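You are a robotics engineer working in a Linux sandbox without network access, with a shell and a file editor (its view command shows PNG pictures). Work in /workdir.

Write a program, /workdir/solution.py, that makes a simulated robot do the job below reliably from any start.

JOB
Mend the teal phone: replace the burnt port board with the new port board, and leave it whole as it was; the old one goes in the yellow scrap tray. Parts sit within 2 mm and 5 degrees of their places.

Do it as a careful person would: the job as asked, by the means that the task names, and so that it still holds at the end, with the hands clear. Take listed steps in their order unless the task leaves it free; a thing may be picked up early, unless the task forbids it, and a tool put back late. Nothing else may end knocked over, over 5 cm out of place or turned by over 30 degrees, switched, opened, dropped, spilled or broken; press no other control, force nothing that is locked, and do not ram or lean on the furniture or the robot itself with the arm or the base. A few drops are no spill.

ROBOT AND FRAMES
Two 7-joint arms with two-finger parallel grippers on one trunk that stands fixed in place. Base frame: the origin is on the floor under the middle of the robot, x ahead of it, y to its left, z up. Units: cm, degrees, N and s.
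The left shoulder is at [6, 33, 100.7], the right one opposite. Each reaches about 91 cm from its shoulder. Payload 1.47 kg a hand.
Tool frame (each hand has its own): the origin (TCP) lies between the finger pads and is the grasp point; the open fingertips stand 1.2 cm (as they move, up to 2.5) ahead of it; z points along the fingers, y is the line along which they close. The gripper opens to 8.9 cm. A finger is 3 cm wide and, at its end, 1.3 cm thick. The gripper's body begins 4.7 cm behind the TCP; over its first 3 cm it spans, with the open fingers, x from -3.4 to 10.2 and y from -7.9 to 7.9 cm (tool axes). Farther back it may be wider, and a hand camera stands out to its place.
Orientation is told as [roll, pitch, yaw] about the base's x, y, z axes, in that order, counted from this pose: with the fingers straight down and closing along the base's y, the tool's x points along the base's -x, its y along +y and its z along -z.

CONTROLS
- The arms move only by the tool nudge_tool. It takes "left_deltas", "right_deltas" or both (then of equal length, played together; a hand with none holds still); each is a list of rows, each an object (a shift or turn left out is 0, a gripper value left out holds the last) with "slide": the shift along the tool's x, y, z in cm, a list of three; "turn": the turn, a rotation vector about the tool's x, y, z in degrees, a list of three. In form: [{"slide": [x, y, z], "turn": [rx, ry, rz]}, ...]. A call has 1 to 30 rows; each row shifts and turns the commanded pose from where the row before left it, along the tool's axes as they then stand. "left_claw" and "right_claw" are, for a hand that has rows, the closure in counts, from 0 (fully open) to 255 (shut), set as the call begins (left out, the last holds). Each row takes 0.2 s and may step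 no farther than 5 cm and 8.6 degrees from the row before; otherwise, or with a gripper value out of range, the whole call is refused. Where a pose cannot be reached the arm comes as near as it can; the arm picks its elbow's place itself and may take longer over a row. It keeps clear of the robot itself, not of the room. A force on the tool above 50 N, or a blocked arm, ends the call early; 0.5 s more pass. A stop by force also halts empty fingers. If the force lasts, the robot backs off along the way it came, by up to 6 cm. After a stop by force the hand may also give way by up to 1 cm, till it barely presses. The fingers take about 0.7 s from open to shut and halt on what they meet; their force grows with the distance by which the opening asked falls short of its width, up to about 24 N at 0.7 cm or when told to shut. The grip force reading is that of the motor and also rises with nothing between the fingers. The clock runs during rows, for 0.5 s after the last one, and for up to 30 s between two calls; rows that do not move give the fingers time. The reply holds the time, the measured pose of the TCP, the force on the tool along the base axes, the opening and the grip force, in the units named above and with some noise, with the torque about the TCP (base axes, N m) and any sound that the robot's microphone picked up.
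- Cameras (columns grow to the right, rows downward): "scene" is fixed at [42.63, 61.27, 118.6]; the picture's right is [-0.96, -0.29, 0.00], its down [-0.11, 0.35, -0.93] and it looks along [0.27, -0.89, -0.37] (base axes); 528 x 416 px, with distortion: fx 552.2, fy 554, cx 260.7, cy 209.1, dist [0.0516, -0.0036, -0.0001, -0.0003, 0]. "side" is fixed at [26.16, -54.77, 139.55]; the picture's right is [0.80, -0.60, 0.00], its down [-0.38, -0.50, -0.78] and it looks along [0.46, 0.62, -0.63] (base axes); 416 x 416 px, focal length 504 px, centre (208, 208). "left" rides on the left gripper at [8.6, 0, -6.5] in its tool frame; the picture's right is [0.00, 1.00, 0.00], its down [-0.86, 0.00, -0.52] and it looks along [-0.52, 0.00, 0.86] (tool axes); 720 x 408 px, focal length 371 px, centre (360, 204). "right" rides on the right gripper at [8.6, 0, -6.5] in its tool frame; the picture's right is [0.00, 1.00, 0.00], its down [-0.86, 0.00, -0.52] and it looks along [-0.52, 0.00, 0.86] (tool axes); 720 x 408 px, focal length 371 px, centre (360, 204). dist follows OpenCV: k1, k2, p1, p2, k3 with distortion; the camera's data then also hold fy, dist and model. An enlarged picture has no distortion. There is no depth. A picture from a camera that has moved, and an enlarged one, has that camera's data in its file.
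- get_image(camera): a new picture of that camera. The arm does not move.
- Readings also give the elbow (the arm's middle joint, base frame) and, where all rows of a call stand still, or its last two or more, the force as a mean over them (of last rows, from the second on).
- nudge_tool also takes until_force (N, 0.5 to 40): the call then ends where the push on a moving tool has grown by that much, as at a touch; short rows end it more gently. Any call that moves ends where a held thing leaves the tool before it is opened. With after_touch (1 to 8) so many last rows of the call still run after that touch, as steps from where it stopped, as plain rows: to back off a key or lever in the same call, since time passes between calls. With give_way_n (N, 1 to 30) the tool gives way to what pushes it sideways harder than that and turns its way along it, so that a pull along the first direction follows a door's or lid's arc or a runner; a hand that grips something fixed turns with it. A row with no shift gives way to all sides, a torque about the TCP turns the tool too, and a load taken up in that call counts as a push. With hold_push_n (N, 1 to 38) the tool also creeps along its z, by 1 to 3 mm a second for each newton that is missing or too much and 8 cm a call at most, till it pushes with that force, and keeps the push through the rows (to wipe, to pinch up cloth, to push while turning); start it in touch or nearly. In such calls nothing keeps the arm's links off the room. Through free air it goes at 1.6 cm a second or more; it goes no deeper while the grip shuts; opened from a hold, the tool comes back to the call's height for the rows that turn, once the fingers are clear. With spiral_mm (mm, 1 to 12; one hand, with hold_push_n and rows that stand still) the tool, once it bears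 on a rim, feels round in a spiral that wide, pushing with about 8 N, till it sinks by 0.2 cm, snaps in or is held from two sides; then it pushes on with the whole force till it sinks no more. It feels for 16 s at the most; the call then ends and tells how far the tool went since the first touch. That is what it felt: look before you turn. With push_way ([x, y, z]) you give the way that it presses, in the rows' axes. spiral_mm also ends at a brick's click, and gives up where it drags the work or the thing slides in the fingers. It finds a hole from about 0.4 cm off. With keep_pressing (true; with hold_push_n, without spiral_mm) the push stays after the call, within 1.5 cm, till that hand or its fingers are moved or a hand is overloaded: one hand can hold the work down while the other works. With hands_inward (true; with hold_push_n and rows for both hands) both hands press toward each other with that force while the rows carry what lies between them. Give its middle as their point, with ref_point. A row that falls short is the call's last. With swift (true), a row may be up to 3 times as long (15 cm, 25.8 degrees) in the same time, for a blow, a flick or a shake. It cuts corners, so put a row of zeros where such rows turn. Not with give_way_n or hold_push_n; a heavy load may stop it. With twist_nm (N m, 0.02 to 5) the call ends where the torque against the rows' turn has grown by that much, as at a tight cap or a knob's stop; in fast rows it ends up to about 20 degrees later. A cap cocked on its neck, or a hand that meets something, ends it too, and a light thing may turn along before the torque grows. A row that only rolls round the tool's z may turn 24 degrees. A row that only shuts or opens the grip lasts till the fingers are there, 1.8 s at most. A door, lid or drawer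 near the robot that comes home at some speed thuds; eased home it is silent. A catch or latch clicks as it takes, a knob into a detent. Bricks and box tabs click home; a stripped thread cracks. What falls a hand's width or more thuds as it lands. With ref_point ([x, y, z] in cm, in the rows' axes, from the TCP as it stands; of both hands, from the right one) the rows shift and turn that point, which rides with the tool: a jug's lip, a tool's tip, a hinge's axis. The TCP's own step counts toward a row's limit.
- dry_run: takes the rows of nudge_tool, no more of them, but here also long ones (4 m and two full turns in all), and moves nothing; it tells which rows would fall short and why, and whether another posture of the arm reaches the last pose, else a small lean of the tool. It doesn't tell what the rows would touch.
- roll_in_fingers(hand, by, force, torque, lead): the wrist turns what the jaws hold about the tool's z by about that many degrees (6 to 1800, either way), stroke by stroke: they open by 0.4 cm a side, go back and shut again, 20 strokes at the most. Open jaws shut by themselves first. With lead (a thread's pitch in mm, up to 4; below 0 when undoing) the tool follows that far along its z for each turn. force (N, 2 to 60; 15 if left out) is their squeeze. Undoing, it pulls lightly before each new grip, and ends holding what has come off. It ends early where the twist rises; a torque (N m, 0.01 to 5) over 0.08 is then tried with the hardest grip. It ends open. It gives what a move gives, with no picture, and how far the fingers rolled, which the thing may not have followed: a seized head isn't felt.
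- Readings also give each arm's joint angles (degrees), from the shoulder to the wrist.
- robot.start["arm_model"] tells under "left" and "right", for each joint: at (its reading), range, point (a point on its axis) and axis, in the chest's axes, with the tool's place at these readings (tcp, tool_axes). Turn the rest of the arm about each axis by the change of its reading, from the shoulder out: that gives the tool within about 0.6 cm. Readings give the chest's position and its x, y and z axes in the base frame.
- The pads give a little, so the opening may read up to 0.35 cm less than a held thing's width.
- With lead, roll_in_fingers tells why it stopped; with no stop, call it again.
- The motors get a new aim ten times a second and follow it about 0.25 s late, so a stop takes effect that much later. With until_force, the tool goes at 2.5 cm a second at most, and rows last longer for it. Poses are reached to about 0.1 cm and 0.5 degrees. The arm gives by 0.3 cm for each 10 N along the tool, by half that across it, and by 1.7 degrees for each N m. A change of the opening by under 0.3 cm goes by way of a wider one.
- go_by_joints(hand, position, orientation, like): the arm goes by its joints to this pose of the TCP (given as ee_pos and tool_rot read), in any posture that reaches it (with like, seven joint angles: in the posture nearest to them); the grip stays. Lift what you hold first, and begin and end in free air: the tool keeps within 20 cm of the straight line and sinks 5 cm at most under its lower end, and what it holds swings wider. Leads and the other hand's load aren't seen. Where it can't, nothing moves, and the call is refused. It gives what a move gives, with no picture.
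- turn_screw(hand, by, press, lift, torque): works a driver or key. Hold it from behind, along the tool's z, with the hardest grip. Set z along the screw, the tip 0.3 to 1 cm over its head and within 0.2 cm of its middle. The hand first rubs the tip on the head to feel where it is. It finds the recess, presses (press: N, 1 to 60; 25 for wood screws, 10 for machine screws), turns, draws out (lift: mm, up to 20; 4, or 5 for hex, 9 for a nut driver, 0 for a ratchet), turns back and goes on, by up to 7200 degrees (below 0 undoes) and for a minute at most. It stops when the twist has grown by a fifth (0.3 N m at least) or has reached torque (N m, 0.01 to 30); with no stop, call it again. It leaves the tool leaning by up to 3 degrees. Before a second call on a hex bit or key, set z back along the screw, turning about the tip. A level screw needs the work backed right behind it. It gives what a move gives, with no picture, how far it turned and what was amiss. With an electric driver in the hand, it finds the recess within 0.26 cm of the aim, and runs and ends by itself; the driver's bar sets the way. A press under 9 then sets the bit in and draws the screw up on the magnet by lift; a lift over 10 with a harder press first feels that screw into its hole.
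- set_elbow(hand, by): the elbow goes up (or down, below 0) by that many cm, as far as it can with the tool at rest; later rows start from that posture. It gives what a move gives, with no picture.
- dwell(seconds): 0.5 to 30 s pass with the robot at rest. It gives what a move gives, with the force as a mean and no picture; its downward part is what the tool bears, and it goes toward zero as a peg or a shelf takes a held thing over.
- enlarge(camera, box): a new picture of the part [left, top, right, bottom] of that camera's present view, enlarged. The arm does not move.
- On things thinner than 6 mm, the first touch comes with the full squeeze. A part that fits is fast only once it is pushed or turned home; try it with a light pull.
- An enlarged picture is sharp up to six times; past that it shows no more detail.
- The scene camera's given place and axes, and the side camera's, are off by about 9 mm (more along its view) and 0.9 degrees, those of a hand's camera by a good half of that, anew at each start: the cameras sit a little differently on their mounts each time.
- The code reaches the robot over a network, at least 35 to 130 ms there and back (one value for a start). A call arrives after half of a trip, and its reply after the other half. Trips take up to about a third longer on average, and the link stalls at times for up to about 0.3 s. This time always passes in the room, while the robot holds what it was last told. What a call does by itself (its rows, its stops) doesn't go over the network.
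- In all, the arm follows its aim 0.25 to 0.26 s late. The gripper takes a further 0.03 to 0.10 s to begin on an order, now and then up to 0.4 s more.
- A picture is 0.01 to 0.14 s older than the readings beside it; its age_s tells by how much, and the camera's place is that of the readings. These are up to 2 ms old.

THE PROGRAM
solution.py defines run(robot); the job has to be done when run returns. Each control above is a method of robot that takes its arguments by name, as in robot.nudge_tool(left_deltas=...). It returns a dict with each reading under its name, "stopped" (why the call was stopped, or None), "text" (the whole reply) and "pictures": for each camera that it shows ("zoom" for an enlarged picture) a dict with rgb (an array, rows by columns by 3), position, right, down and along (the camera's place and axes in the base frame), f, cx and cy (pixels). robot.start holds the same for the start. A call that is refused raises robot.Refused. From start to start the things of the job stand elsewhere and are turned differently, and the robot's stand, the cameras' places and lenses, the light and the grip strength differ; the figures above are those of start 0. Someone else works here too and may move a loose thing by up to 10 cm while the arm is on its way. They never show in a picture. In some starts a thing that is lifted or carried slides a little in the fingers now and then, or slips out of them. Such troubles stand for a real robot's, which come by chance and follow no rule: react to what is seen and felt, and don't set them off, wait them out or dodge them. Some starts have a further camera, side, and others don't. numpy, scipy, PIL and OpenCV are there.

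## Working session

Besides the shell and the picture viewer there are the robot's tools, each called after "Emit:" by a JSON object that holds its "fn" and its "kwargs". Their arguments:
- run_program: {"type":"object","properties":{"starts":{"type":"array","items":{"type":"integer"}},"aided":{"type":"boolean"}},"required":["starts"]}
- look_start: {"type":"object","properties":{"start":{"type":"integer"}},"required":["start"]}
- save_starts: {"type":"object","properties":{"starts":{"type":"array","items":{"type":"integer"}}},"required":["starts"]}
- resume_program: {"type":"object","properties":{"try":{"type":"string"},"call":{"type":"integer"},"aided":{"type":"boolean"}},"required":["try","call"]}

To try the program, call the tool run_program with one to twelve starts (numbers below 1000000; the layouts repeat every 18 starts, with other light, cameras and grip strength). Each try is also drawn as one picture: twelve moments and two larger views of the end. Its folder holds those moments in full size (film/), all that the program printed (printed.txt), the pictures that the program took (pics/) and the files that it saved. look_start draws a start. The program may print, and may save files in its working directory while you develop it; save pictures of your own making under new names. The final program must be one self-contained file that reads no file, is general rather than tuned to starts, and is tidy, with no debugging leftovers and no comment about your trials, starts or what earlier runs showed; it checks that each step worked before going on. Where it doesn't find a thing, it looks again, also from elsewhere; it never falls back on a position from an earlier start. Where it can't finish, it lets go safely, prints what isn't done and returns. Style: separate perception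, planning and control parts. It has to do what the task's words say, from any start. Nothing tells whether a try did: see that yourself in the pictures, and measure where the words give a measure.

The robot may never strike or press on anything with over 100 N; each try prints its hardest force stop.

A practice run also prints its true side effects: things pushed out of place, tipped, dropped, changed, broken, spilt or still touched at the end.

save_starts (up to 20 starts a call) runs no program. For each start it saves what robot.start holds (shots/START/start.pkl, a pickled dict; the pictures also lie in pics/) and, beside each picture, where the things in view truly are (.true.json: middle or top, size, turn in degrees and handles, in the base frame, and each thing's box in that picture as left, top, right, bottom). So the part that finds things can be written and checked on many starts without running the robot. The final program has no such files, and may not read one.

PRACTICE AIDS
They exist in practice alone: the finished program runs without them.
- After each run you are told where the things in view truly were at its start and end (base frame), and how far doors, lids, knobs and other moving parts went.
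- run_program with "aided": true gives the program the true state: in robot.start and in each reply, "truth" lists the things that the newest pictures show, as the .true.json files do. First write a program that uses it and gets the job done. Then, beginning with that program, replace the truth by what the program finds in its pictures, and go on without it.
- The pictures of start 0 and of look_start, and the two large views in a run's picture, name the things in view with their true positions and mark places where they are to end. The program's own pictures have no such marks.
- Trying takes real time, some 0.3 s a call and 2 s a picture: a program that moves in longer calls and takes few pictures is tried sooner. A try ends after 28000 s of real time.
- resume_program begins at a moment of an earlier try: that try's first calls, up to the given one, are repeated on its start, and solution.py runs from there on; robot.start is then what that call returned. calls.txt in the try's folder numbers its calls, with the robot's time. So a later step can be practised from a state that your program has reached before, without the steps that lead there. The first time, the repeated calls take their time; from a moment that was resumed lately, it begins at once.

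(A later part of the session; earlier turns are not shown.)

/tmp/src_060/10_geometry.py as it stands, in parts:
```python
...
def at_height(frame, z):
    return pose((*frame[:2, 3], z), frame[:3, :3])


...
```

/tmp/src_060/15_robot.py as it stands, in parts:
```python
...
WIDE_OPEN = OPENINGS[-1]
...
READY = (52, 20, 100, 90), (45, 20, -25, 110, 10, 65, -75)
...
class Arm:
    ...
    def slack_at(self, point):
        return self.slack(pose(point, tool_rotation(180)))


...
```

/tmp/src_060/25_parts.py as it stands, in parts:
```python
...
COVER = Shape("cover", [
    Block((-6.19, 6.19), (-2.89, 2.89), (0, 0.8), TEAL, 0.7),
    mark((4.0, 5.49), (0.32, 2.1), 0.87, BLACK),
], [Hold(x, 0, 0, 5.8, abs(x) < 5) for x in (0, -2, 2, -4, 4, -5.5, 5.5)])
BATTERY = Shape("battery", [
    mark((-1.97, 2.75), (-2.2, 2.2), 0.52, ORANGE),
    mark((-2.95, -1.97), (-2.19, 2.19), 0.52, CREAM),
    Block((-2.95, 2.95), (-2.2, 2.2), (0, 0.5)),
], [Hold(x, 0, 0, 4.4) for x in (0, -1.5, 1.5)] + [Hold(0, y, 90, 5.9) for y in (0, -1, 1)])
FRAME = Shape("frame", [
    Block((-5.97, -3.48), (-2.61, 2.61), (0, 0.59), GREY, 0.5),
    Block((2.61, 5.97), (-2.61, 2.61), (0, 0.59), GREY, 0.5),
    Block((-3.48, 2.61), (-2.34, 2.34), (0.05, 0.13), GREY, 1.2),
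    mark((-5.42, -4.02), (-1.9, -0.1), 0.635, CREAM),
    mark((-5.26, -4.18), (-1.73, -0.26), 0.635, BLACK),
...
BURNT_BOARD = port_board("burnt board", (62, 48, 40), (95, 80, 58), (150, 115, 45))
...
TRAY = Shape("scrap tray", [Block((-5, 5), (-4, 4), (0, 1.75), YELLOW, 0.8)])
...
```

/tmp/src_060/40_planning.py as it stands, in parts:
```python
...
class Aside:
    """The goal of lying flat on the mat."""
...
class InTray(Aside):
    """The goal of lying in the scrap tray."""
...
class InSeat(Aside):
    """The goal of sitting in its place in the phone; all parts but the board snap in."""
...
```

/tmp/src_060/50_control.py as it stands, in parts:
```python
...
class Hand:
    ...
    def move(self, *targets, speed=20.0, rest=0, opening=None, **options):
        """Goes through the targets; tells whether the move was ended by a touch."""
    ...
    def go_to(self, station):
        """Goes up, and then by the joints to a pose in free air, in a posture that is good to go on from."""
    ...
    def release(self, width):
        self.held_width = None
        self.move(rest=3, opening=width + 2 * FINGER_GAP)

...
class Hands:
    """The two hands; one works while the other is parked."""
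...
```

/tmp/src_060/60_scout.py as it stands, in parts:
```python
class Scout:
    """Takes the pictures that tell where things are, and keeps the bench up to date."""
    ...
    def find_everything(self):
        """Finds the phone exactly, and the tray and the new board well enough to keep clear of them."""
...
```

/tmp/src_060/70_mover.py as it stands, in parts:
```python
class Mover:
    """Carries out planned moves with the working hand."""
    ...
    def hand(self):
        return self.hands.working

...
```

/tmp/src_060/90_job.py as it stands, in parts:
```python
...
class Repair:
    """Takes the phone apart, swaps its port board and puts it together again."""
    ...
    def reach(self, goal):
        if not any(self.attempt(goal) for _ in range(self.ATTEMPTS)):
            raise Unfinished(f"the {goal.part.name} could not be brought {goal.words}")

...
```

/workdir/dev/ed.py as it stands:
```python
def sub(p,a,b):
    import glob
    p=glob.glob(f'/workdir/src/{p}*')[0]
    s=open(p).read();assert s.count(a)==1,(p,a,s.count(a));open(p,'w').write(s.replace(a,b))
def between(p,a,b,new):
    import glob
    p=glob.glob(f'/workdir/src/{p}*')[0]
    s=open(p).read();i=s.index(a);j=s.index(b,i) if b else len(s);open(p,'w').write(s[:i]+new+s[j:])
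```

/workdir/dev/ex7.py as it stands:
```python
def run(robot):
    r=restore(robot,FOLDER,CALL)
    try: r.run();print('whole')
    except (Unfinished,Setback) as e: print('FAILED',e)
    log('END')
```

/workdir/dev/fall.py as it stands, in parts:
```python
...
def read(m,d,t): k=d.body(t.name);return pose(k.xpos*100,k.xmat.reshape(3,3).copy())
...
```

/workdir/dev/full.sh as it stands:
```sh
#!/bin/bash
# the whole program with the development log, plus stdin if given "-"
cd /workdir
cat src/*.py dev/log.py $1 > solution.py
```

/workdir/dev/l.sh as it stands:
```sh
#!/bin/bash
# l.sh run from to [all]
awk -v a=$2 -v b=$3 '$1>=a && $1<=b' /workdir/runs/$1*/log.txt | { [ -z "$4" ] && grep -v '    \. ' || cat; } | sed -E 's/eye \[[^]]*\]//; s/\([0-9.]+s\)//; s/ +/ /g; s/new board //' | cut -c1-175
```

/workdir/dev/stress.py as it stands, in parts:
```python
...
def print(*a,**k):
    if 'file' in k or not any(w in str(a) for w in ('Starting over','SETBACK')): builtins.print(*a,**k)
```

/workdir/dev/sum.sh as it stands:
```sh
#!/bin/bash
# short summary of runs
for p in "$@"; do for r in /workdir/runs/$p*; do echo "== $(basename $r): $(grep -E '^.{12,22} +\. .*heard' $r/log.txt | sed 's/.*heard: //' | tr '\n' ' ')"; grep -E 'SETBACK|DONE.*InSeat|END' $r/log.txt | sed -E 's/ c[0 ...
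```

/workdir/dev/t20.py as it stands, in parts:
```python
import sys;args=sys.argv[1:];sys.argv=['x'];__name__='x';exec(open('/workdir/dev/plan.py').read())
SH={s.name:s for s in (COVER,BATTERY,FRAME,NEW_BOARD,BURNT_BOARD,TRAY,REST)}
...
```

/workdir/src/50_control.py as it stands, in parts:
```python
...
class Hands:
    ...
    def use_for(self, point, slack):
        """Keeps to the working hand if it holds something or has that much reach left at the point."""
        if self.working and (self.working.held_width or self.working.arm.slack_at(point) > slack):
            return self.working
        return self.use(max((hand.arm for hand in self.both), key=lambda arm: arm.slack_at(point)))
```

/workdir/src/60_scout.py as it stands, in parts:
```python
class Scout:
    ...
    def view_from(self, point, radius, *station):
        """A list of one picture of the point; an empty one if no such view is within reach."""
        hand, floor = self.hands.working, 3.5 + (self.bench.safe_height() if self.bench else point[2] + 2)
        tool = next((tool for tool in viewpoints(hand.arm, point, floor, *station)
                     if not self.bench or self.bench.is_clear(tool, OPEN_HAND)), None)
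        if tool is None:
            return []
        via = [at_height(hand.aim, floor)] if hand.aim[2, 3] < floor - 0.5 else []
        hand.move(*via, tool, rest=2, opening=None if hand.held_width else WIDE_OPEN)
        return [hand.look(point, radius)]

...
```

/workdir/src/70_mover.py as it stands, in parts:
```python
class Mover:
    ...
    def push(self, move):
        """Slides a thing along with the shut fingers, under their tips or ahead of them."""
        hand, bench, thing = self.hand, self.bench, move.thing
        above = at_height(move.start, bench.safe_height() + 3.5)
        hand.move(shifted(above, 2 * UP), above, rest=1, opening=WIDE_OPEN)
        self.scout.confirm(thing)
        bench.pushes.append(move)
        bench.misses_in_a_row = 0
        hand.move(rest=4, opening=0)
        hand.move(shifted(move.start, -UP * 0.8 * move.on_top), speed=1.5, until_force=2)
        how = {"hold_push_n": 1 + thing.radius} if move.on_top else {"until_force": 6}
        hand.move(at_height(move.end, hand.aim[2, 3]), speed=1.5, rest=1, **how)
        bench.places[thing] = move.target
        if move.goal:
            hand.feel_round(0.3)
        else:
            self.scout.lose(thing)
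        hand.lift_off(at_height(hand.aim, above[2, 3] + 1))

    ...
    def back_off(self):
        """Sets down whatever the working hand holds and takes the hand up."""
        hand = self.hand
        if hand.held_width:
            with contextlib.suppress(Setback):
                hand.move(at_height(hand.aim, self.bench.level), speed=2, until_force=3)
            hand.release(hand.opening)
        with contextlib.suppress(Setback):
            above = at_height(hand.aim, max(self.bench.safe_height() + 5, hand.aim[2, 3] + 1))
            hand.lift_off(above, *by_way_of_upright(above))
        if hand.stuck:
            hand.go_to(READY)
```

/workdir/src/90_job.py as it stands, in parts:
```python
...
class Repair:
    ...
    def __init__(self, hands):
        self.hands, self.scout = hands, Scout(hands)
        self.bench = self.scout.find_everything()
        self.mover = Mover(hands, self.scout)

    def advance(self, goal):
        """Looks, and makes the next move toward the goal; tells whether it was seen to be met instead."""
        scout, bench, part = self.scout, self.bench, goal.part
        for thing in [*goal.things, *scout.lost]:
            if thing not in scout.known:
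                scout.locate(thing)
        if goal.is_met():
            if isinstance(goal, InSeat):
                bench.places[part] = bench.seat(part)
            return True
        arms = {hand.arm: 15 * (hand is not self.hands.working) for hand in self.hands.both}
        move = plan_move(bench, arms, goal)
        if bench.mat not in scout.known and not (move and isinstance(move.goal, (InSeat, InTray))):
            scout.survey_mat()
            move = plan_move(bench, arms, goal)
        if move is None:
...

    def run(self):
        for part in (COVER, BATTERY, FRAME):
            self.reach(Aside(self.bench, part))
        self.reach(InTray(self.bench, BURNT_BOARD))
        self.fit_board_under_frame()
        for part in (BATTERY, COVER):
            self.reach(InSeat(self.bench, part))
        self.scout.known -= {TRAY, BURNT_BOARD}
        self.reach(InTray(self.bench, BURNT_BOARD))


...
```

```bash
cd /workdir/dev; cat > /tmp/e.py <<'EOF'
import sys;sys.path.insert(0,'/workdir/dev')
from ed import *
sub('90','''        self.hands, self.scout = hands, Scout(hands)
        self.bench = self.scout.find_everything()
        self.mover = Mover(hands, self.scout)
''','''        self.hands, self.scout = hands, Scout(hands)
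        self.bench = self.mover = None

    def steps(self):
        """What is to be done, in order: the words for each step, and the function that does it."""
        return [("find the phone, the tray and the new board", self.get_ready),
                ("take off the cover", lambda: self.reach(Aside(self.bench, COVER))),
                ("take out the battery", lambda: self.reach(Aside(self.bench, BATTERY))),
                ("take off the frame", lambda: self.reach(Aside(self.bench, FRAME))),
                ("put the burnt board in the tray", lambda: self.reach(InTray(self.bench, BURNT_BOARD))),
                ("fit the new board and the frame over it", self.fit_board_under_frame),
                ("put the battery back", lambda: self.reach(InSeat(self.bench, BATTERY))),
                ("put the cover back", lambda: self.reach(InSeat(self.bench, COVER))),
                ("see that the burnt board is still in the tray", self.check_tray)]

    def get_ready(self):
        self.bench = self.scout.find_everything()
        self.mover = Mover(self.hands, self.scout)
''')
between('90','    def run(self):',None,'''    def check_tray(self):
        self.scout.known -= {TRAY, BURNT_BOARD}
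        self.reach(InTray(self.bench, BURNT_BOARD))


def run(robot):
    hands = Hands(robot)
    to_do = Repair(hands).steps()
    try:
        while to_do:
            _, step = to_do[0]
            step()
            del to_do[0]
        print("The phone is whole again with its new port board, and the burnt one is in the scrap tray.")
    except (Unfinished, Setback) as reason:
        print(f"The repair is not finished: {reason}. Not done: {'; '.join(words for words, _ in to_do)}.")
    if hands.working:
        with contextlib.suppress(Setback):
            hands.working.go_to(READY)
''')
sub('70','''                hand.move(at_height(hand.aim, self.bench.level), speed=2, until_force=3)
            hand.release(hand.opening)
''','''                hand.move(at_height(hand.aim, self.bench.level), speed=2, until_force=3)
            with contextlib.suppress(Setback):
                hand.release(hand.opening)
''')
sub('60','opening=None if hand.held_width else WIDE_OPEN','opening=WIDE_OPEN')
sub('50','''        """Keeps to the working hand if it holds something or has that much reach left at the point."""
        if self.working and (self.working.held_width or self.working.arm.slack_at(point) > slack):''','''        """Keeps to the working hand if it has that much reach left at the point."""
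        if self.working and self.working.arm.slack_at(point) > slack:''')
EOF
grep -n "held_width" ../src/*.py | cut -c1-140; python /tmp/e.py; sed -i 's/    try: r.run();print/    try: [s() for _,s in r.steps()[1:]];print/' ex7.py; cd ..; cat src/*.py > /tmp/all.py; awk 'length>120{print FILENAME": "FNR}' src/*.py; python -m pyflakes /tmp/all.py 2>&1 | head; python - <<'EOF'
import ast,re,collections
s=open('/tmp/all.py').read();t=ast.parse(s)
names=[n.name for n in ast.walk(t) if isinstance(n,(ast.FunctionDef,ast.ClassDef))]+[x.id for n in t.body if isinstance(n,ast.Assign) for y in n.targets for x in ast.walk(y) if isinstance(x,ast.Name)]
print([n for n in names if len(re.findall(r'\b'+n+r'\b',s))<2])
EOF
```

```text
../src/50_control.py:21:        self.held_width = None
../src/50_control.py:71:        if "left the tool" in stopped or self.held_width and self.opening < self.held_width - 0.25:
../src/50_control.py:72:            self.held_width = None
../src/50_control.py:133:        self.held_width, self.snapped = self.opening, False
../src/50_control.py:136:        self.held_width = None
../src/50_control.py:174:        if self.working and (self.working.held_width or self.working.arm.slack_at(point) > slack):
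../src/60_scout.py:22:        hand.move(*via, tool, rest=2, opening=None if hand.held_width else WIDE_OPEN)
../src/70_mover.py:79:        hand.release(hand.held_width)
../src/70_mover.py:113:        if hand.held_width:
python3.13: No module named pyflakes
['run']
```

```bash
cd /workdir; dev/full.sh; cp -r src /tmp/src_061
```

```text
(no output)
```

Emit:
{"fn": "run_program", "kwargs": {"starts": [1402,2403,3404,4405,5406,6407,7408,8409,9410,10411,11412,12413]}}

```text
start 1402: the program ran to its end; ended at 712 s after 419 calls; force stops 0; side effects: none; picture: runs/061_start1402/film.png
truly, at the start (base frame, cm): new port board middle [60.9, -20.8, 75.6], turned 12.0 degrees; teal back cover middle [63.0, 1.0, 76.8], turned -90.0 degrees; scrap top [75.5, -18.0, 74.6], turned -90.0 degrees; board rest middle [60.9, -20.8, 74.8], turned -78.0 degrees; orange phone middle [59.0, -41.0, 74.6], turned -86.0 degrees; new phone screen middle [74.0, -42.0, 75.6], turned 90.0 degrees; screen rest middle [74.0, -42.0, 74.8], turned -90.0 degrees; yellow scrap tray middle [75.5, -18.0, 75.1], turned -90.0 degrees; screen press middle [62.5, -61.0, 76.5], turned -90.0 degrees
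truly, at the end (base frame, cm): new port board middle [63.0, 5.9, 76.6], turned -90.0 degrees; grey speaker frame middle [77.6, -3.5, 74.5], turned -84.0 degrees; orange phone battery middle [62.1, 17.0, 74.5], turned -90.0 degrees; teal back cover middle [72.0, 13.0, 74.6], turned -90.0 degrees; burnt port board middle [75.6, -18.0, 74.8], turned -90.0 degrees; scrap top [75.6, -17.9, 74.6], turned -90.0 degrees; board rest middle [60.9, -20.8, 74.8], turned -78.0 degrees; orange phone middle [59.0, -41.0, 74.6], turned -86.0 degrees; yellow scrap tray middle [75.6, -17.9, 75.1], turned -90.0 degrees; new phone screen middle [74.0, -42.0, 75.6], turned 90.0 degrees; screen rest middle [74.0, -42.0, 74.8], turned -90.0 degrees
271 SETBACK in advance the frame is no longer where it was
Starting over with the frame: the frame is no longer where it was.
The repair is not finished: the frame came no nearer to going into its place. Not done: fit the new board and the frame over it; put the battery back; put the cover back; see that the burnt board is still in the tray.
712 END real 525 cpu 71

start 2403: the program ran to its end; ended at 480 s after 295 calls; force stops 0; side effects: none; picture: runs/061_start2403/film.png
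truly, at the start (base frame, cm): new port board middle [70.3, -5.2, 75.6], turned 23.0 degrees; teal back cover middle [63.0, 1.0, 76.8], turned -90.0 degrees; scrap top [75.5, -18.0, 74.6], turned -90.0 degrees; orange phone middle [59.0, -41.0, 74.6], turned -86.0 degrees
truly, at the end (base frame, cm): new port board middle [63.0, 6.0, 76.6], turned -90.0 degrees; grey speaker frame middle [63.0, 1.0, 76.7], turned -90.0 degrees; orange phone battery middle [63.0, 1.4, 76.8], turned -90.0 degrees; teal back cover middle [63.0, 1.0, 76.8], turned -90.0 degrees; burnt port board middle [75.4, -17.8, 74.8], turned -90.0 degrees; scrap top [75.5, -18.0, 74.6], turned -90.0 degrees; orange phone middle [59.0, -41.0, 74.6], turned -86.0 degrees; yellow scrap tray middle [75.5, -18.0, 75.1], turned -90.0 degrees; board rest middle [70.3, -5.2, 74.8], turned -67.0 degrees; new phone screen middle [74.0, -42.0, 75.6], turned 90.0 degrees; screen rest middle [74.0, -42.0, 74.8], turned -90.0 degrees
370 SETBACK in advance the battery did not snap in
Starting over with the battery: the battery did not snap in.
The phone is whole again with its new port board, and the burnt one is in the scrap tray.
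480 END real 360 cpu 26

start 3404: the program ran to its end; ended at 422 s after 257 calls; force stops 0; side effects: none; picture: runs/061_start3404/film.png
truly, at the start (base frame, cm): new port board middle [52.7, -10.6, 75.6], turned 7.0 degrees; teal back cover middle [53.0, 6.0, 76.8], turned -90.0 degrees; burnt port board middle [53.0, 11.0, 76.6], turned -90.0 degrees; scrap top [65.5, -13.0, 74.6], turned -90.0 degrees; board rest middle [52.7, -10.6, 74.8], turned -83.0 degrees; orange phone middle [49.0, -36.0, 74.6], turned -86.0 degrees; yellow scrap tray middle [65.5, -13.0, 75.1], turned -90.0 degrees; new phone screen middle [64.0, -37.0, 75.6], turned 90.0 degrees; screen rest middle [64.0, -37.0, 74.8], turned -90.0 degrees
truly, at the end (base frame, cm): new port board middle [53.0, 11.0, 76.6], turned -90.0 degrees; grey speaker frame middle [53.0, 6.0, 76.7], turned -90.0 degrees; orange phone battery middle [53.0, 6.4, 76.8], turned -90.0 degrees; teal back cover middle [53.0, 6.0, 76.8], turned -90.0 degrees; burnt port board middle [65.5, -13.0, 74.8], turned -90.0 degrees; scrap top [65.5, -13.0, 74.6], turned -90.0 degrees; orange phone middle [49.0, -36.0, 74.6], turned -86.0 degrees; screen press middle [52.5, -56.0, 76.5], turned -90.0 degrees; phone leaflet middle [84.9, 6.0, 87.3], turned -90.0 degrees; board rest middle [52.7, -10.6, 74.8], turned -83.0 degrees; new phone screen middle [64.0, -37.0, 75.6], turned 90.0 degrees; screen rest middle [64.0, -37.0, 74.8], turned -90.0 degrees; yellow scrap tray middle [65.5, -13.0, 75.1], turned -90.0 degrees
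The phone is whole again with its new port board, and the burnt one is in the scrap tray.
422 END real 322 cpu 26

start 4405: the program ran to its end; ended at 467 s after 294 calls; force stops 0; side effects: none; picture: runs/061_start4405/film.png
truly, at the start (base frame, cm): new port board middle [70.3, -13.1, 75.6], turned -39.0 degrees; teal back cover middle [68.0, 11.0, 76.8], turned -90.0 degrees; scrap top [80.5, -8.0, 74.6], turned -90.0 degrees; orange phone middle [64.0, -31.0, 74.6], turned -86.0 degrees; board rest middle [70.3, -13.1, 74.8], turned -129.0 degrees
truly, at the end (base frame, cm): teal back cover middle [68.0, 11.0, 76.8], turned -90.0 degrees; burnt port board middle [80.5, -8.0, 74.8], turned -91.0 degrees; scrap top [80.5, -7.9, 74.6], turned -90.0 degrees; orange phone middle [64.0, -31.0, 74.6], turned -86.0 degrees; board rest middle [70.3, -13.1, 74.8], turned -129.0 degrees; new phone screen middle [79.0, -32.0, 75.6], turned 90.0 degrees; screen rest middle [79.0, -32.0, 74.8], turned -90.0 degrees; yellow scrap tray middle [80.5, -7.9, 75.1], turned -90.0 degrees; screen press middle [67.5, -51.0, 76.5], turned -90.0 degrees
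The phone is whole again with its new port board, and the burnt one is in the scrap tray.
466 END real 365 cpu 34

start 5406: the program ran to its end; ended at 427 s after 253 calls; force stops 0; side effects: none; picture: runs/061_start5406/film.png
truly, at the start (base frame, cm): new port board middle [61.0, -20.4, 75.6], turned 23.0 degrees; teal back cover middle [68.0, 1.0, 76.8], turned -90.0 degrees; scrap top [74.6, -12.2, 74.6], turned -158.0 degrees; board rest middle [61.0, -20.4, 74.8], turned -67.0 degrees; orange phone middle [64.0, -41.0, 74.6], turned -86.0 degrees
truly, at the end (base frame, cm): new port board middle [68.0, 6.0, 76.6], turned -90.0 degrees; teal back cover middle [68.0, 1.0, 76.8], turned -90.0 degrees; burnt port board middle [74.7, -11.8, 74.8], turned -68.0 degrees; scrap top [74.6, -12.2, 74.6], turned -158.0 degrees; board rest middle [61.0, -20.4, 74.8], turned -67.0 degrees; yellow scrap tray middle [74.6, -12.2, 75.1], turned -158.0 degrees; orange phone middle [64.0, -41.0, 74.6], turned -86.0 degrees; new phone screen middle [79.0, -42.0, 75.6], turned 90.0 degrees; screen rest middle [79.0, -42.0, 74.8], turned -90.0 degrees
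The phone is whole again with its new port board, and the burnt one is in the scrap tray.
427 END real 329 cpu 28

start 6407: the program ran to its end; ended at 357 s after 233 calls; force stops 0; side effects: none; picture: runs/061_start6407/film.png
truly, at the start (base frame, cm): new port board middle [60.8, -6.7, 75.6], turned -32.0 degrees; teal back cover middle [63.0, 11.0, 76.8], turned -90.0 degrees; scrap top [72.0, 12.3, 74.6], turned -107.0 degrees; board rest middle [60.8, -6.7, 74.8], turned -122.0 degrees; orange phone middle [59.0, -31.0, 74.6], turned -86.0 degrees
truly, at the end (base frame, cm): new port board middle [63.0, 15.9, 76.6], turned -90.0 degrees; teal back cover middle [63.0, 11.0, 76.8], turned -90.0 degrees; burnt port board middle [72.1, 12.2, 74.8], turned -107.0 degrees; scrap top [72.0, 12.3, 74.6], turned -107.0 degrees; yellow scrap tray middle [72.0, 12.3, 75.1], turned -107.0 degrees; board rest middle [60.8, -6.7, 74.8], turned -122.0 degrees; orange phone middle [59.0, -31.0, 74.6], turned -86.0 degrees; screen press middle [62.5, -51.0, 76.5], turned -90.0 degrees
The phone is whole again with its new port board, and the burnt one is in the scrap tray.
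357 END real 281 cpu 23

start 7408: the program ran to its end; ended at 472 s after 273 calls; force stops 0; side effects: none; picture: runs/061_start7408/film.png
truly, at the start (base frame, cm): new port board middle [77.1, -13.0, 75.6], turned -21.0 degrees; teal back cover middle [68.0, 6.0, 76.8], turned -90.0 degrees; scrap top [74.4, 18.3, 74.6], turned -52.0 degrees; orange phone middle [64.0, -36.0, 74.6], turned -86.0 degrees; yellow scrap tray middle [74.4, 18.3, 75.1], turned -52.0 degrees
truly, at the end (base frame, cm): new port board middle [68.0, 11.0, 76.6], turned -90.0 degrees; teal back cover middle [68.0, 6.0, 76.8], turned -90.0 degrees; burnt port board middle [74.4, 18.3, 74.8], turned -97.0 degrees; scrap top [74.4, 18.4, 74.6], turned -52.0 degrees; yellow scrap tray middle [74.4, 18.4, 75.1], turned -52.0 degrees; orange phone middle [64.0, -36.0, 74.6], turned -86.0 degrees
The phone is whole again with its new port board, and the burnt one is in the scrap tray.
472 END real 370 cpu 39

start 8409: the program ran to its end; ended at 469 s after 280 calls; force stops 0; side effects: none; picture: runs/061_start8409/film.png
truly, at the start (base frame, cm): new port board middle [63.6, -13.1, 75.6], turned -7.0 degrees; teal back cover middle [68.0, 6.0, 76.8], turned -90.0 degrees; scrap top [73.5, -8.8, 74.6], turned -148.0 degrees; board rest middle [63.6, -13.1, 74.8], turned -97.0 degrees; orange phone middle [64.0, -36.0, 74.6], turned -86.0 degrees; yellow scrap tray middle [73.5, -8.8, 75.1], turned -148.0 degrees
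truly, at the end (base frame, cm): new port board middle [68.0, 11.0, 76.6], turned -90.0 degrees; grey speaker frame middle [68.0, 6.0, 76.7], turned -90.0 degrees; teal back cover middle [68.0, 6.0, 76.8], turned -90.0 degrees; burnt port board middle [73.1, -8.2, 74.8], turned -103.0 degrees; scrap top [73.5, -8.8, 74.6], turned -148.0 degrees; orange phone middle [64.0, -36.0, 74.6], turned -86.0 degrees; board rest middle [63.6, -13.1, 74.8], turned -97.0 degrees; yellow scrap tray middle [73.5, -8.8, 75.1], turned -148.0 degrees
The phone is whole again with its new port board, and the burnt one is in the scrap tray.
469 END real 403 cpu 58

start 9410: the program ran to its end; ended at 406 s after 257 calls; force stops 0; side effects: none; picture: runs/061_start9410/film.png
truly, at the start (base frame, cm): new port board middle [59.0, -26.9, 75.6], turned -17.0 degrees; teal back cover middle [58.0, -4.0, 76.8], turned -90.0 degrees; scrap top [67.8, -3.8, 74.6], turned 142.0 degrees; board rest middle [59.0, -26.9, 74.8], turned -107.0 degrees; yellow scrap tray middle [67.8, -3.8, 75.1], turned 142.0 degrees; orange phone middle [54.0, -46.0, 74.6], turned -86.0 degrees
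truly, at the end (base frame, cm): new port board middle [58.0, 1.0, 76.6], turned -90.0 degrees; teal back cover middle [58.0, -4.0, 76.8], turned -90.0 degrees; burnt port board middle [67.8, -3.8, 74.8], turned -83.0 degrees; scrap top [67.8, -3.8, 74.6], turned 142.0 degrees; board rest middle [59.0, -26.9, 74.8], turned -107.0 degrees; yellow scrap tray middle [67.8, -3.8, 75.1], turned 142.0 degrees; orange phone middle [54.0, -46.0, 74.6], turned -86.0 degrees; new phone screen middle [69.0, -47.0, 75.6], turned 90.0 degrees; screen rest middle [69.0, -47.0, 74.8], turned -90.0 degrees; phone leaflet middle [89.5, -2.4, 87.3], turned -90.0 degrees
239 SETBACK in advance the frame is no longer where it was
Starting over with the frame: the frame is no longer where it was.
The phone is whole again with its new port board, and the burnt one is in the scrap tray.
406 END real 316 cpu 25

start 10411: the program ran to its end; ended at 362 s after 216 calls; force stops 0; side effects: none; picture: runs/061_start10411/film.png
truly, at the start (base frame, cm): new port board middle [65.5, -31.4, 75.6], turned -12.0 degrees; teal back cover middle [58.0, -4.0, 76.8], turned -90.0 degrees; scrap top [65.2, -18.1, 74.6], turned 34.0 degrees; yellow scrap tray middle [65.2, -18.1, 75.1], turned 34.0 degrees; board rest middle [65.5, -31.4, 74.8], turned -102.0 degrees; orange phone middle [54.0, -46.0, 74.6], turned -86.0 degrees
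truly, at the end (base frame, cm): new port board middle [58.0, 1.0, 76.6], turned -90.0 degrees; teal back cover middle [58.0, -4.0, 76.8], turned -90.0 degrees; burnt port board middle [65.2, -18.0, 74.8], turned -101.0 degrees; scrap top [65.2, -18.1, 74.6], turned 34.0 degrees; yellow scrap tray middle [65.2, -18.1, 75.1], turned 34.0 degrees; board rest middle [65.5, -31.4, 74.8], turned -102.0 degrees; orange phone middle [54.0, -46.0, 74.6], turned -86.0 degrees; new phone screen middle [69.0, -47.0, 75.6], turned 90.0 degrees; screen rest middle [69.0, -47.0, 74.8], turned -90.0 degrees; phone leaflet middle [89.6, -2.9, 87.3], turned -90.0 degrees
The phone is whole again with its new port board, and the burnt one is in the scrap tray.
362 END real 280 cpu 22

start 11412: the program ran to its end; ended at 456 s after 289 calls; force stops 0; side effects: none; picture: runs/061_start11412/film.png
truly, at the start (base frame, cm): new port board middle [69.6, -25.6, 75.6], turned 27.0 degrees; teal back cover middle [63.0, -4.0, 76.8], turned -90.0 degrees; scrap top [72.3, 1.7, 74.6], turned -1.0 degrees; yellow scrap tray middle [72.3, 1.7, 75.1], turned -1.0 degrees; board rest middle [69.6, -25.6, 74.8], turned -63.0 degrees; orange phone middle [59.0, -46.0, 74.6], turned -86.0 degrees
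truly, at the end (base frame, cm): new port board middle [63.0, 1.0, 76.6], turned -90.0 degrees; teal back cover middle [63.0, -4.0, 76.8], turned -90.0 degrees; burnt port board middle [70.8, 1.7, 74.8], turned -92.0 degrees; scrap top [72.3, 1.6, 74.6], turned -1.0 degrees; board rest middle [69.6, -25.6, 74.8], turned -63.0 degrees; orange phone middle [59.0, -46.0, 74.6], turned -86.0 degrees; yellow scrap tray middle [72.3, 1.6, 75.1], turned -1.0 degrees; new phone screen middle [74.0, -47.0, 75.6], turned 90.0 degrees; screen rest middle [74.0, -47.0, 74.8], turned -90.0 degrees
282 SETBACK in advance the frame did not snap in
Starting over with the frame: the frame did not snap in.
The phone is whole again with its new port board, and the burnt one is in the scrap tray.
456 END real 371 cpu 27

start 12413: the program ran to its end; ended at 544 s after 325 calls; force stops 0; side effects: none; picture: runs/061_start12413/film.png
truly, at the start (base frame, cm): new port board middle [64.6, -17.3, 75.6], turned -9.0 degrees; teal back cover middle [58.0, 11.0, 76.8], turned -90.0 degrees; scrap top [66.6, 11.5, 74.6], turned 10.0 degrees; orange phone middle [54.0, -31.0, 74.6], turned -86.0 degrees; board rest middle [64.6, -17.3, 74.8], turned -99.0 degrees; new phone screen middle [69.0, -32.0, 75.6], turned 90.0 degrees; screen rest middle [69.0, -32.0, 74.8], turned -90.0 degrees; yellow scrap tray middle [66.6, 11.5, 75.1], turned 10.0 degrees
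truly, at the end (base frame, cm): new port board middle [58.0, 16.0, 76.6], turned -90.0 degrees; grey speaker frame middle [58.0, 11.0, 76.7], turned -90.0 degrees; teal back cover middle [58.0, 11.0, 76.8], turned -90.0 degrees; burnt port board middle [66.6, 11.5, 74.8], turned -81.0 degrees; scrap top [66.6, 11.5, 74.6], turned 10.0 degrees; yellow scrap tray middle [66.6, 11.5, 75.1], turned 10.0 degrees; orange phone middle [54.0, -31.0, 74.6], turned -86.0 degrees; screen press middle [57.5, -51.0, 76.5], turned -90.0 degrees; phone leaflet middle [89.6, 12.8, 87.3], turned -90.0 degrees
312 SETBACK in advance the frame is no longer where it was
Starting over with the frame: the frame is no longer where it was.
349 SETBACK in advance the part slipped out of the fingers
Starting over with the frame: the part slipped out of the fingers.
The phone is whole again with its new port board, and the burnt one is in the scrap tray.
544 END real 403 cpu 35
```

```bash
cd /workdir; dev/l.sh 061_start1402 262 520 | grep -v ' fit ' | cut -c1-170 | head -28
```

```text
 265.1 c158 p47 identify q0.88 [62.98 5.93 76.38] y-90.2 t0.0 
 265.1 c158 p47 advance DONE InSeat [ 0.04 -0.03 0.03 0. 0. -0.05] 
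 265.1 c158 p47 plan_move frame InSeat InSeat right w5.2 cost 2 tool [71. -9.43 76.58] yaw -90 lean [0. 0.] -> [63. 1. 76.36] y-90.1 t0.0 
 270.6 c160 p48 SETBACK in advance the frame is no longer where it was
 280.1 c167 p51 identify frame q0.91 [78.24 -3.41 74.24] y-82.8 t0.0 
 280.1 c167 p51 advance DONE frame Aside 
 290.9 c173 p54 identify q0.91 [62.97 5.93 76.42] y-90.2 t0.0 
 290.9 c173 p54 advance DONE InSeat [ 0.04 -0.03 0.06 0. -0. -0.09] 
 290.9 c173 p54 plan_move frame InSeat shove frame right [81.75 -4.26 77.39] y5.2 t150.0 -> [74.31 -5.2 77.39] y5.2 t150.0 
 298.8 c177 p56 plan_move frame InSeat shove frame right [81.75 -4.26 77.39] y5.2 t150.0 -> [74.31 -5.2 77.39] y5.2 t150.0 
 328.1 c189 p60 identify burnt board q0.80 [ 75.56 -18.03 74.66] y-90.1 t0.0 
 332.3 c193 p62 scan frame 3 0.60 [77.09 -3.56 74.21] y-90.0 t0.0 | 0.22 [63.33 -2.84 76.36] y-90.0 t0.0 | 0.14 [62.6 5.14 74.21] y-90.0 t0.0 
 339.4 c199 p65 identify frame q0.92 [77.62 -3.52 74.22] y-83.6 t0.0 
 347.4 c205 p68 identify scrap tray q0.94 [ 75.59 -17.93 74.21] y89.9 t0.0 
 347.4 c205 p68 plan_move frame InSeat NoneType left w5.2 cost 58 tool [76.99 2.15 76.97] yaw 96 lean [-35. -4.] -> [56. 16. 74.21] y-90.0 t0.0 
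 353.9 c209 p70 plan_move frame InSeat NoneType left w5.2 cost 58 tool [76.99 2.15 76.97] yaw 96 lean [-35. -4.] -> [56. 16. 74.21] y-90.0 t0.0 
 359.5 c210 p70 go_to right (34, 42, 103, 90) 
 361.9 c211 p70 go_to left (52, 20, 100, 90) 
 363.4 c212 p70 go_to left (34, 42, 103, 90) 
 365.9 c213 p70 go_to right (52, 20, 100, 90) 
 373.3 c219 p73 identify frame q0.94 [77.62 -3.52 74.22] y-83.7 t0.0 
 373.3 c219 p73 plan_move frame InSeat NoneType left w5.2 cost 58 tool [77. 2.15 76.96] yaw 96 lean [-35. -4.] -> [56. 16. 74.21] y-90.0 t0.0 
 378.9 c221 p73 go_to right (34, 42, 103, 90) 
 380.5 c222 p73 go_to left (52, 20, 100, 90) 
 382.8 c223 p73 go_to left (34, 42, 103, 90) 
 384.4 c224 p73 go_to right (52, 20, 100, 90) 
 390.9 c230 p76 identify frame q0.94 [77.63 -3.52 74.22] y-83.7 t0.0 
 390.9 c230 p76 plan_move frame InSeat NoneType left w5.2 cost 58 tool [77. 2.14 76.97] yaw 96 lean [-35. -4.] -> [56. 16. 74.21] y-90.0 t0.0 
```

```bash
cd /workdir; dev/l.sh 061_start2403 320 385 | grep -v ' fit ' | cut -c1-150; dev/l.sh 061_start11412 232 300 | grep -v ' fit ' | cut -c1-150; dev/sum.sh 061_start2403 061_start11412 061_start4405 | grep -E '==|board'
```

```text
 324.2 c197 p51 identify frame q0.87 [62.98 1.03 76.34] y-90.3 t0.0 
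 324.2 c197 p51 advance DONE frame InSeat [-0. -0.02 -0. 0. -0. -0.19] 
 324.2 c197 p51 plan_move battery InSeat InSeat left w4.4 cost 2 tool [61.99 17.07 76.65] yaw 270 lean [ 0. -0.] -> [63.01 1.43 76.49] y-90.1 t0.0 
 329.2 c199 p51 go_to right (34, 42, 103, 90) 
 331.1 c200 p51 go_to left (52, 20, 100, 90) 
 339.6 c206 p54 identify battery q0.90 [62. 17.08 74.18] y-90.2 t0.0 
 339.6 c206 p54 plan_move battery InSeat InSeat left w4.4 cost 2 tool [62. 17.08 76.63] yaw 270 lean [-0. -0.] -> [63.01 1.43 76.49] y-90.1 t0.0 
 364.9 c218 p55 feel_round [63. 1.4 78.96] F [-3.1, -1.4, 2.1] 
 366.5 c219 p55 press [63.01 1.4 78.96] F [-8.4, 1.9, 12.1] 
 366.5 c219 p55 seat battery clicked True miss [-0. -0.02 -0.01] 
 370.1 c221 p55 SETBACK in advance the battery did not snap in
 379.6 c228 p58 identify battery q0.96 [63.03 1.45 76.5 ] y-90.6 t0.0 
 379.6 c228 p58 plan_move battery InSeat InSeat left w4.4 cost 2 tool [63.03 1.45 78.94] yaw 269 lean [-0. 0.] -> [63.01 1.43 76.49] y-90.1 t0.0 
 235.2 c148 p38 identify q0.85 [62.99 1.01 76.32] y-89.9 t0.0 
 235.2 c148 p38 advance DONE InSeat [-0.02 -0.02 0.03 -0. 0. 0.09] 
 235.2 c148 p38 plan_move frame InSeat InSeat right w5.2 cost 2 tool [59. 10.63 76.46] yaw -90 lean [-0. 0.] -> [63.01 -3.97 76.29] y-90.0 t0.0 
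 254.3 c159 p39 press [63.17 -8.26 78.59] F [-2.3, -1.0, 12.6] 
 264.7 c163 p39 feel_round [63.01 -8.31 78.61] F [0.7, 0.1, 2.4] 
 266.3 c164 p39 press [63.04 -8.29 78.61] F [-5.3, -2.5, 14.6] 
 277.6 c171 p39 feel_round [63.01 -8.4 78.59] F [-0.5, -1.8, 2.9] 
 279.1 c172 p39 press [63.16 -8.29 78.61] F [-4.0, -3.2, 18.9] 
 279.1 c172 p39 seat frame clicked False miss [0.16 0.05 0.01] 
 282.5 c174 p39 SETBACK in advance the frame did not snap in
 291.7 c181 p42 identify frame q0.80 [63.09 -3.91 76.35] y-89.7 t0.0 
 291.7 c181 p42 plan_move frame Aside Aside right w5.2 cost 2 tool [63.12 -8.21 78.67] yaw -90 lean [0. 0.] -> [59.01 15.03 74.14] y-90.0 t0.0 
 297.5 c185 p44 plan_move frame Aside Aside right w5.2 cost 2 tool [63.12 -8.21 78.67] yaw -90 lean [0. 0.] -> [59.01 15.03 74.14] y-90.0 t0.0 
== 061_start2403: pop pop pop snap snap pop snap snap 
 288.4 new board [-0.01 -0.04 0.01 0. 0. 0.06] 
== 061_start11412: pop pop pop snap pop snap snap snap 
 235.2 new board [-0.02 -0.02 0.03 -0. 0. 0.09] 
 333.4 new board [-0.01 0. 0.1 0. 0. 0.05] 
== 061_start4405: pop pop pop snap snap snap 
 328.6 new board [-0.01 -0.02 0.06 0. 0. 0.11] 
```

```bash
cd /workdir; dev/l.sh 061_start2403 355 371 all | cut -c1-150; echo; dev/l.sh 061_start11412 248 283 all | grep -v 'feel\|press' | cut -c1-150; echo; dev/l.sh 060_start302 345 354 all | grep -v 'feel\|press' | cut -c1-150;  echo; dev/l.sh 061_start1402 300 321 all | cut -c1-150
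```

```text
 355.7 c214 p55 . l 7 [62.99, 1.38, 79.91] [0.1, 0.2, -90.3] F [0.6, 0.1, 0.0] w 4.41 20.1 
 356.8 c215 p55 . l 2 [62.98, 1.4, 79.64] [0.1, 0.2, -90.3] F [0.0, -0.3, -0.3] w 4.41 19.5 
 357.6 c216 p55 . l 1 [62.97, 1.41, 79.37] [0.0, 0.2, -90.3] F [0.2, -0.6, -0.4] w 4.41 19.4 
 358.8 c217 p55 . l 1 [63.0, 1.4, 78.96] [0.0, 0.2, -90.4] F [-1.0, -1.4, -2.1] w 4.41 19.9 stopped in row 1 (left hand): the force on the tool change
 364.9 c218 p55 . l 27 [63.0, 1.4, 78.96] [-0.1, 0.2, -90.4] F [-3.1, -1.4, 2.1] w 4.41 19.7 
 364.9 c218 p55 feel_round [63. 1.4 78.96] F [-3.1, -1.4, 2.1] 
 366.5 c219 p55 . l 5 [63.01, 1.4, 78.96] [-0.1, 0.2, -90.4] F [-8.4, 1.9, 12.1] w 4.41 19.9 
 366.5 c219 p55 press [63.01 1.4 78.96] F [-8.4, 1.9, 12.1] 
 366.5 c219 p55 seat battery clicked True miss [-0. -0.02 -0.01] 
 368.4 c220 p55 . l 3 [63.0, 1.39, 78.93] [0.1, 0.2, -90.3] F [0.6, -0.5, -1.0] w 5.38 0.0 heard: pop
 370.1 c221 p55 . l 5 [63.05, 1.34, 81.27] [0.1, 0.2, -90.3] F [-0.1, 0.2, 0.3] w 5.38 0.0 
 370.1 c221 p55 SETBACK in advance the battery did not snap in

 249.9 c155 p39 . r 8 [62.97, -8.4, 79.63] [0.0, -0.2, -89.9] F [-1.0, -0.2, 0.8] w 5.23 21.6 
 250.9 c156 p39 . r 2 [63.0, -8.34, 79.39] [-0.1, -0.2, -89.9] F [0.3, 0.6, 0.1] w 5.23 22.3 
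 251.8 c157 p39 . r 2 [63.04, -8.32, 79.05] [0.0, -0.2, -89.9] F [-0.1, 0.1, -0.5] w 5.23 21.9 
 252.8 c158 p39 . r 2 [63.03, -8.32, 78.78] [-0.1, -0.2, -89.9] F [0.2, -0.6, -0.6] w 5.23 22.2 
 254.3 c159 p39 . r 5 [63.17, -8.26, 78.59] [-0.1, 0.0, -89.8] F [-2.3, -1.0, 12.6] w 5.23 22.0 
 256.1 c160 p39 . r 2 [63.08, -8.34, 78.59] [0.0, 0.0, -89.7] F [0.8, 1.1, 3.7] w 5.23 22.2 
 257.8 c161 p39 . r 2 [63.05, -8.3, 79.03] [0.0, 0.0, -90.2] F [-0.9, 0.4, -0.1] w 5.23 22.4 
 258.8 c162 p39 . r 2 [63.04, -8.33, 78.75] [0.0, 0.0, -90.2] F [0.2, -0.5, -0.9] w 5.23 21.8 
 264.7 c163 p39 . r 27 [63.01, -8.31, 78.61] [0.0, 0.0, -90.2] F [0.7, 0.1, 2.4] w 5.23 22.6 
 266.3 c164 p39 . r 5 [63.04, -8.29, 78.61] [0.0, 0.0, -90.2] F [-5.3, -2.5, 14.6] w 5.23 22.5 
 267.2 c165 p39 . r 2 [63.03, -8.29, 78.61] [0.0, 0.0, -90.2] F [0.8, -0.4, 2.7] w 5.23 22.5 
 268.2 c166 p39 . r 2 [62.91, -8.37, 78.93] [0.0, 0.0, -90.2] F [0.5, -0.9, -0.2] w 5.23 22.0 
 269.1 c167 p39 . r 1 [62.98, -8.4, 78.95] [-0.1, 0.0, -90.2] F [-0.2, -0.5, -1.1] w 5.23 21.7 
 269.9 c168 p39 . r 1 [63.07, -8.27, 79.1] [0.0, 0.0, -90.2] F [-0.4, -1.1, -0.1] w 5.23 22.0 
 270.6 c169 p39 . r 1 [62.98, -8.36, 79.07] [0.0, 0.0, -89.7] F [0.0, 0.6, 0.9] w 5.23 22.4 
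 271.6 c170 p39 . r 2 [63.0, -8.37, 78.78] [0.0, 0.0, -89.7] F [-0.1, 0.9, -0.4] w 5.23 22.7 
 277.6 c171 p39 . r 27 [63.01, -8.4, 78.59] [0.0, 0.0, -89.7] F [-0.5, -1.8, 2.9] w 5.23 22.5 
 279.1 c172 p39 . r 5 [63.16, -8.29, 78.61] [0.0, 0.1, -89.7] F [-4.0, -3.2, 18.9] w 5.23 21.9 
 279.1 c172 p39 seat frame clicked False miss [0.16 0.05 0.01] 
 280.9 c173 p39 . r 3 [63.16, -8.27, 78.59] [0.0, 0.0, -89.7] F [0.1, -1.1, -0.5] w 6.22 0.1 
 282.5 c174 p39 . r 5 [63.03, -8.39, 80.43] [0.0, 0.0, -89.7] F [-0.3, 0.7, 0.2] w 6.22 0.1 
 282.5 c174 p39 SETBACK in advance the frame did not snap in

 348.6 c225 p59 . r 27 [58.03, -3.54, 79.08] [-0.1, 0.0, 89.9] F [1.1, 0.5, -0.6] w 4.38 22.2 heard: snap
 350.2 c226 p59 . r 5 [58.03, -3.54, 79.08] [-0.1, 0.0, 89.9] F [-5.7, -4.2, 13.4] w 4.38 22.2 
 350.2 c226 p59 seat battery clicked True miss [0.03 0.03 0.14] 
 352.4 c227 p59 . r 3 [58.03, -3.54, 79.08] [-0.1, 0.1, 89.9] F [-0.2, -0.5, -0.5] w 5.38 0.1 heard: pop
 353.8 c228 p59 . r 4 [57.99, -3.49, 81.36] [-0.1, 0.1, 89.9] F [-0.1, -0.4, -1.0] w 5.38 0.0 
 353.8 c228 p59 SETBACK in advance the battery did not snap in

 306.4 c178 p56 . r 10 [81.72, -4.36, 80.79] [-7.7, 29.0, -175.0] F [0.4, -0.5, -0.1] w 8.88 0.1 
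 306.4 c179 p57 fit frame q0.79 [-0.03 -0.01 -0.02] 
 309.3 c180 p57 . r 4 [81.71, -4.35, 80.8] [-7.7, 29.1, -175.0] F [0.1, -0.1, 0.2] w 0.0 23.2 
 312.3 c181 p57 . r 12 [81.67, -4.28, 77.37] [-7.7, 29.1, -175.0] F [-0.3, 0.5, -0.8] w 0.0 22.0 
 318.3 c182 p57 . r 27 [74.34, -5.18, 77.47] [-7.7, 29.1, -175.0] F [0.2, 0.5, -0.2] w 0.0 22.6 
 320.0 c183 p57 . r 6 [74.38, -5.27, 81.89] [-7.7, 29.0, -175.0] F [0.0, -0.7, 0.4] w 0.0 23.2 
```

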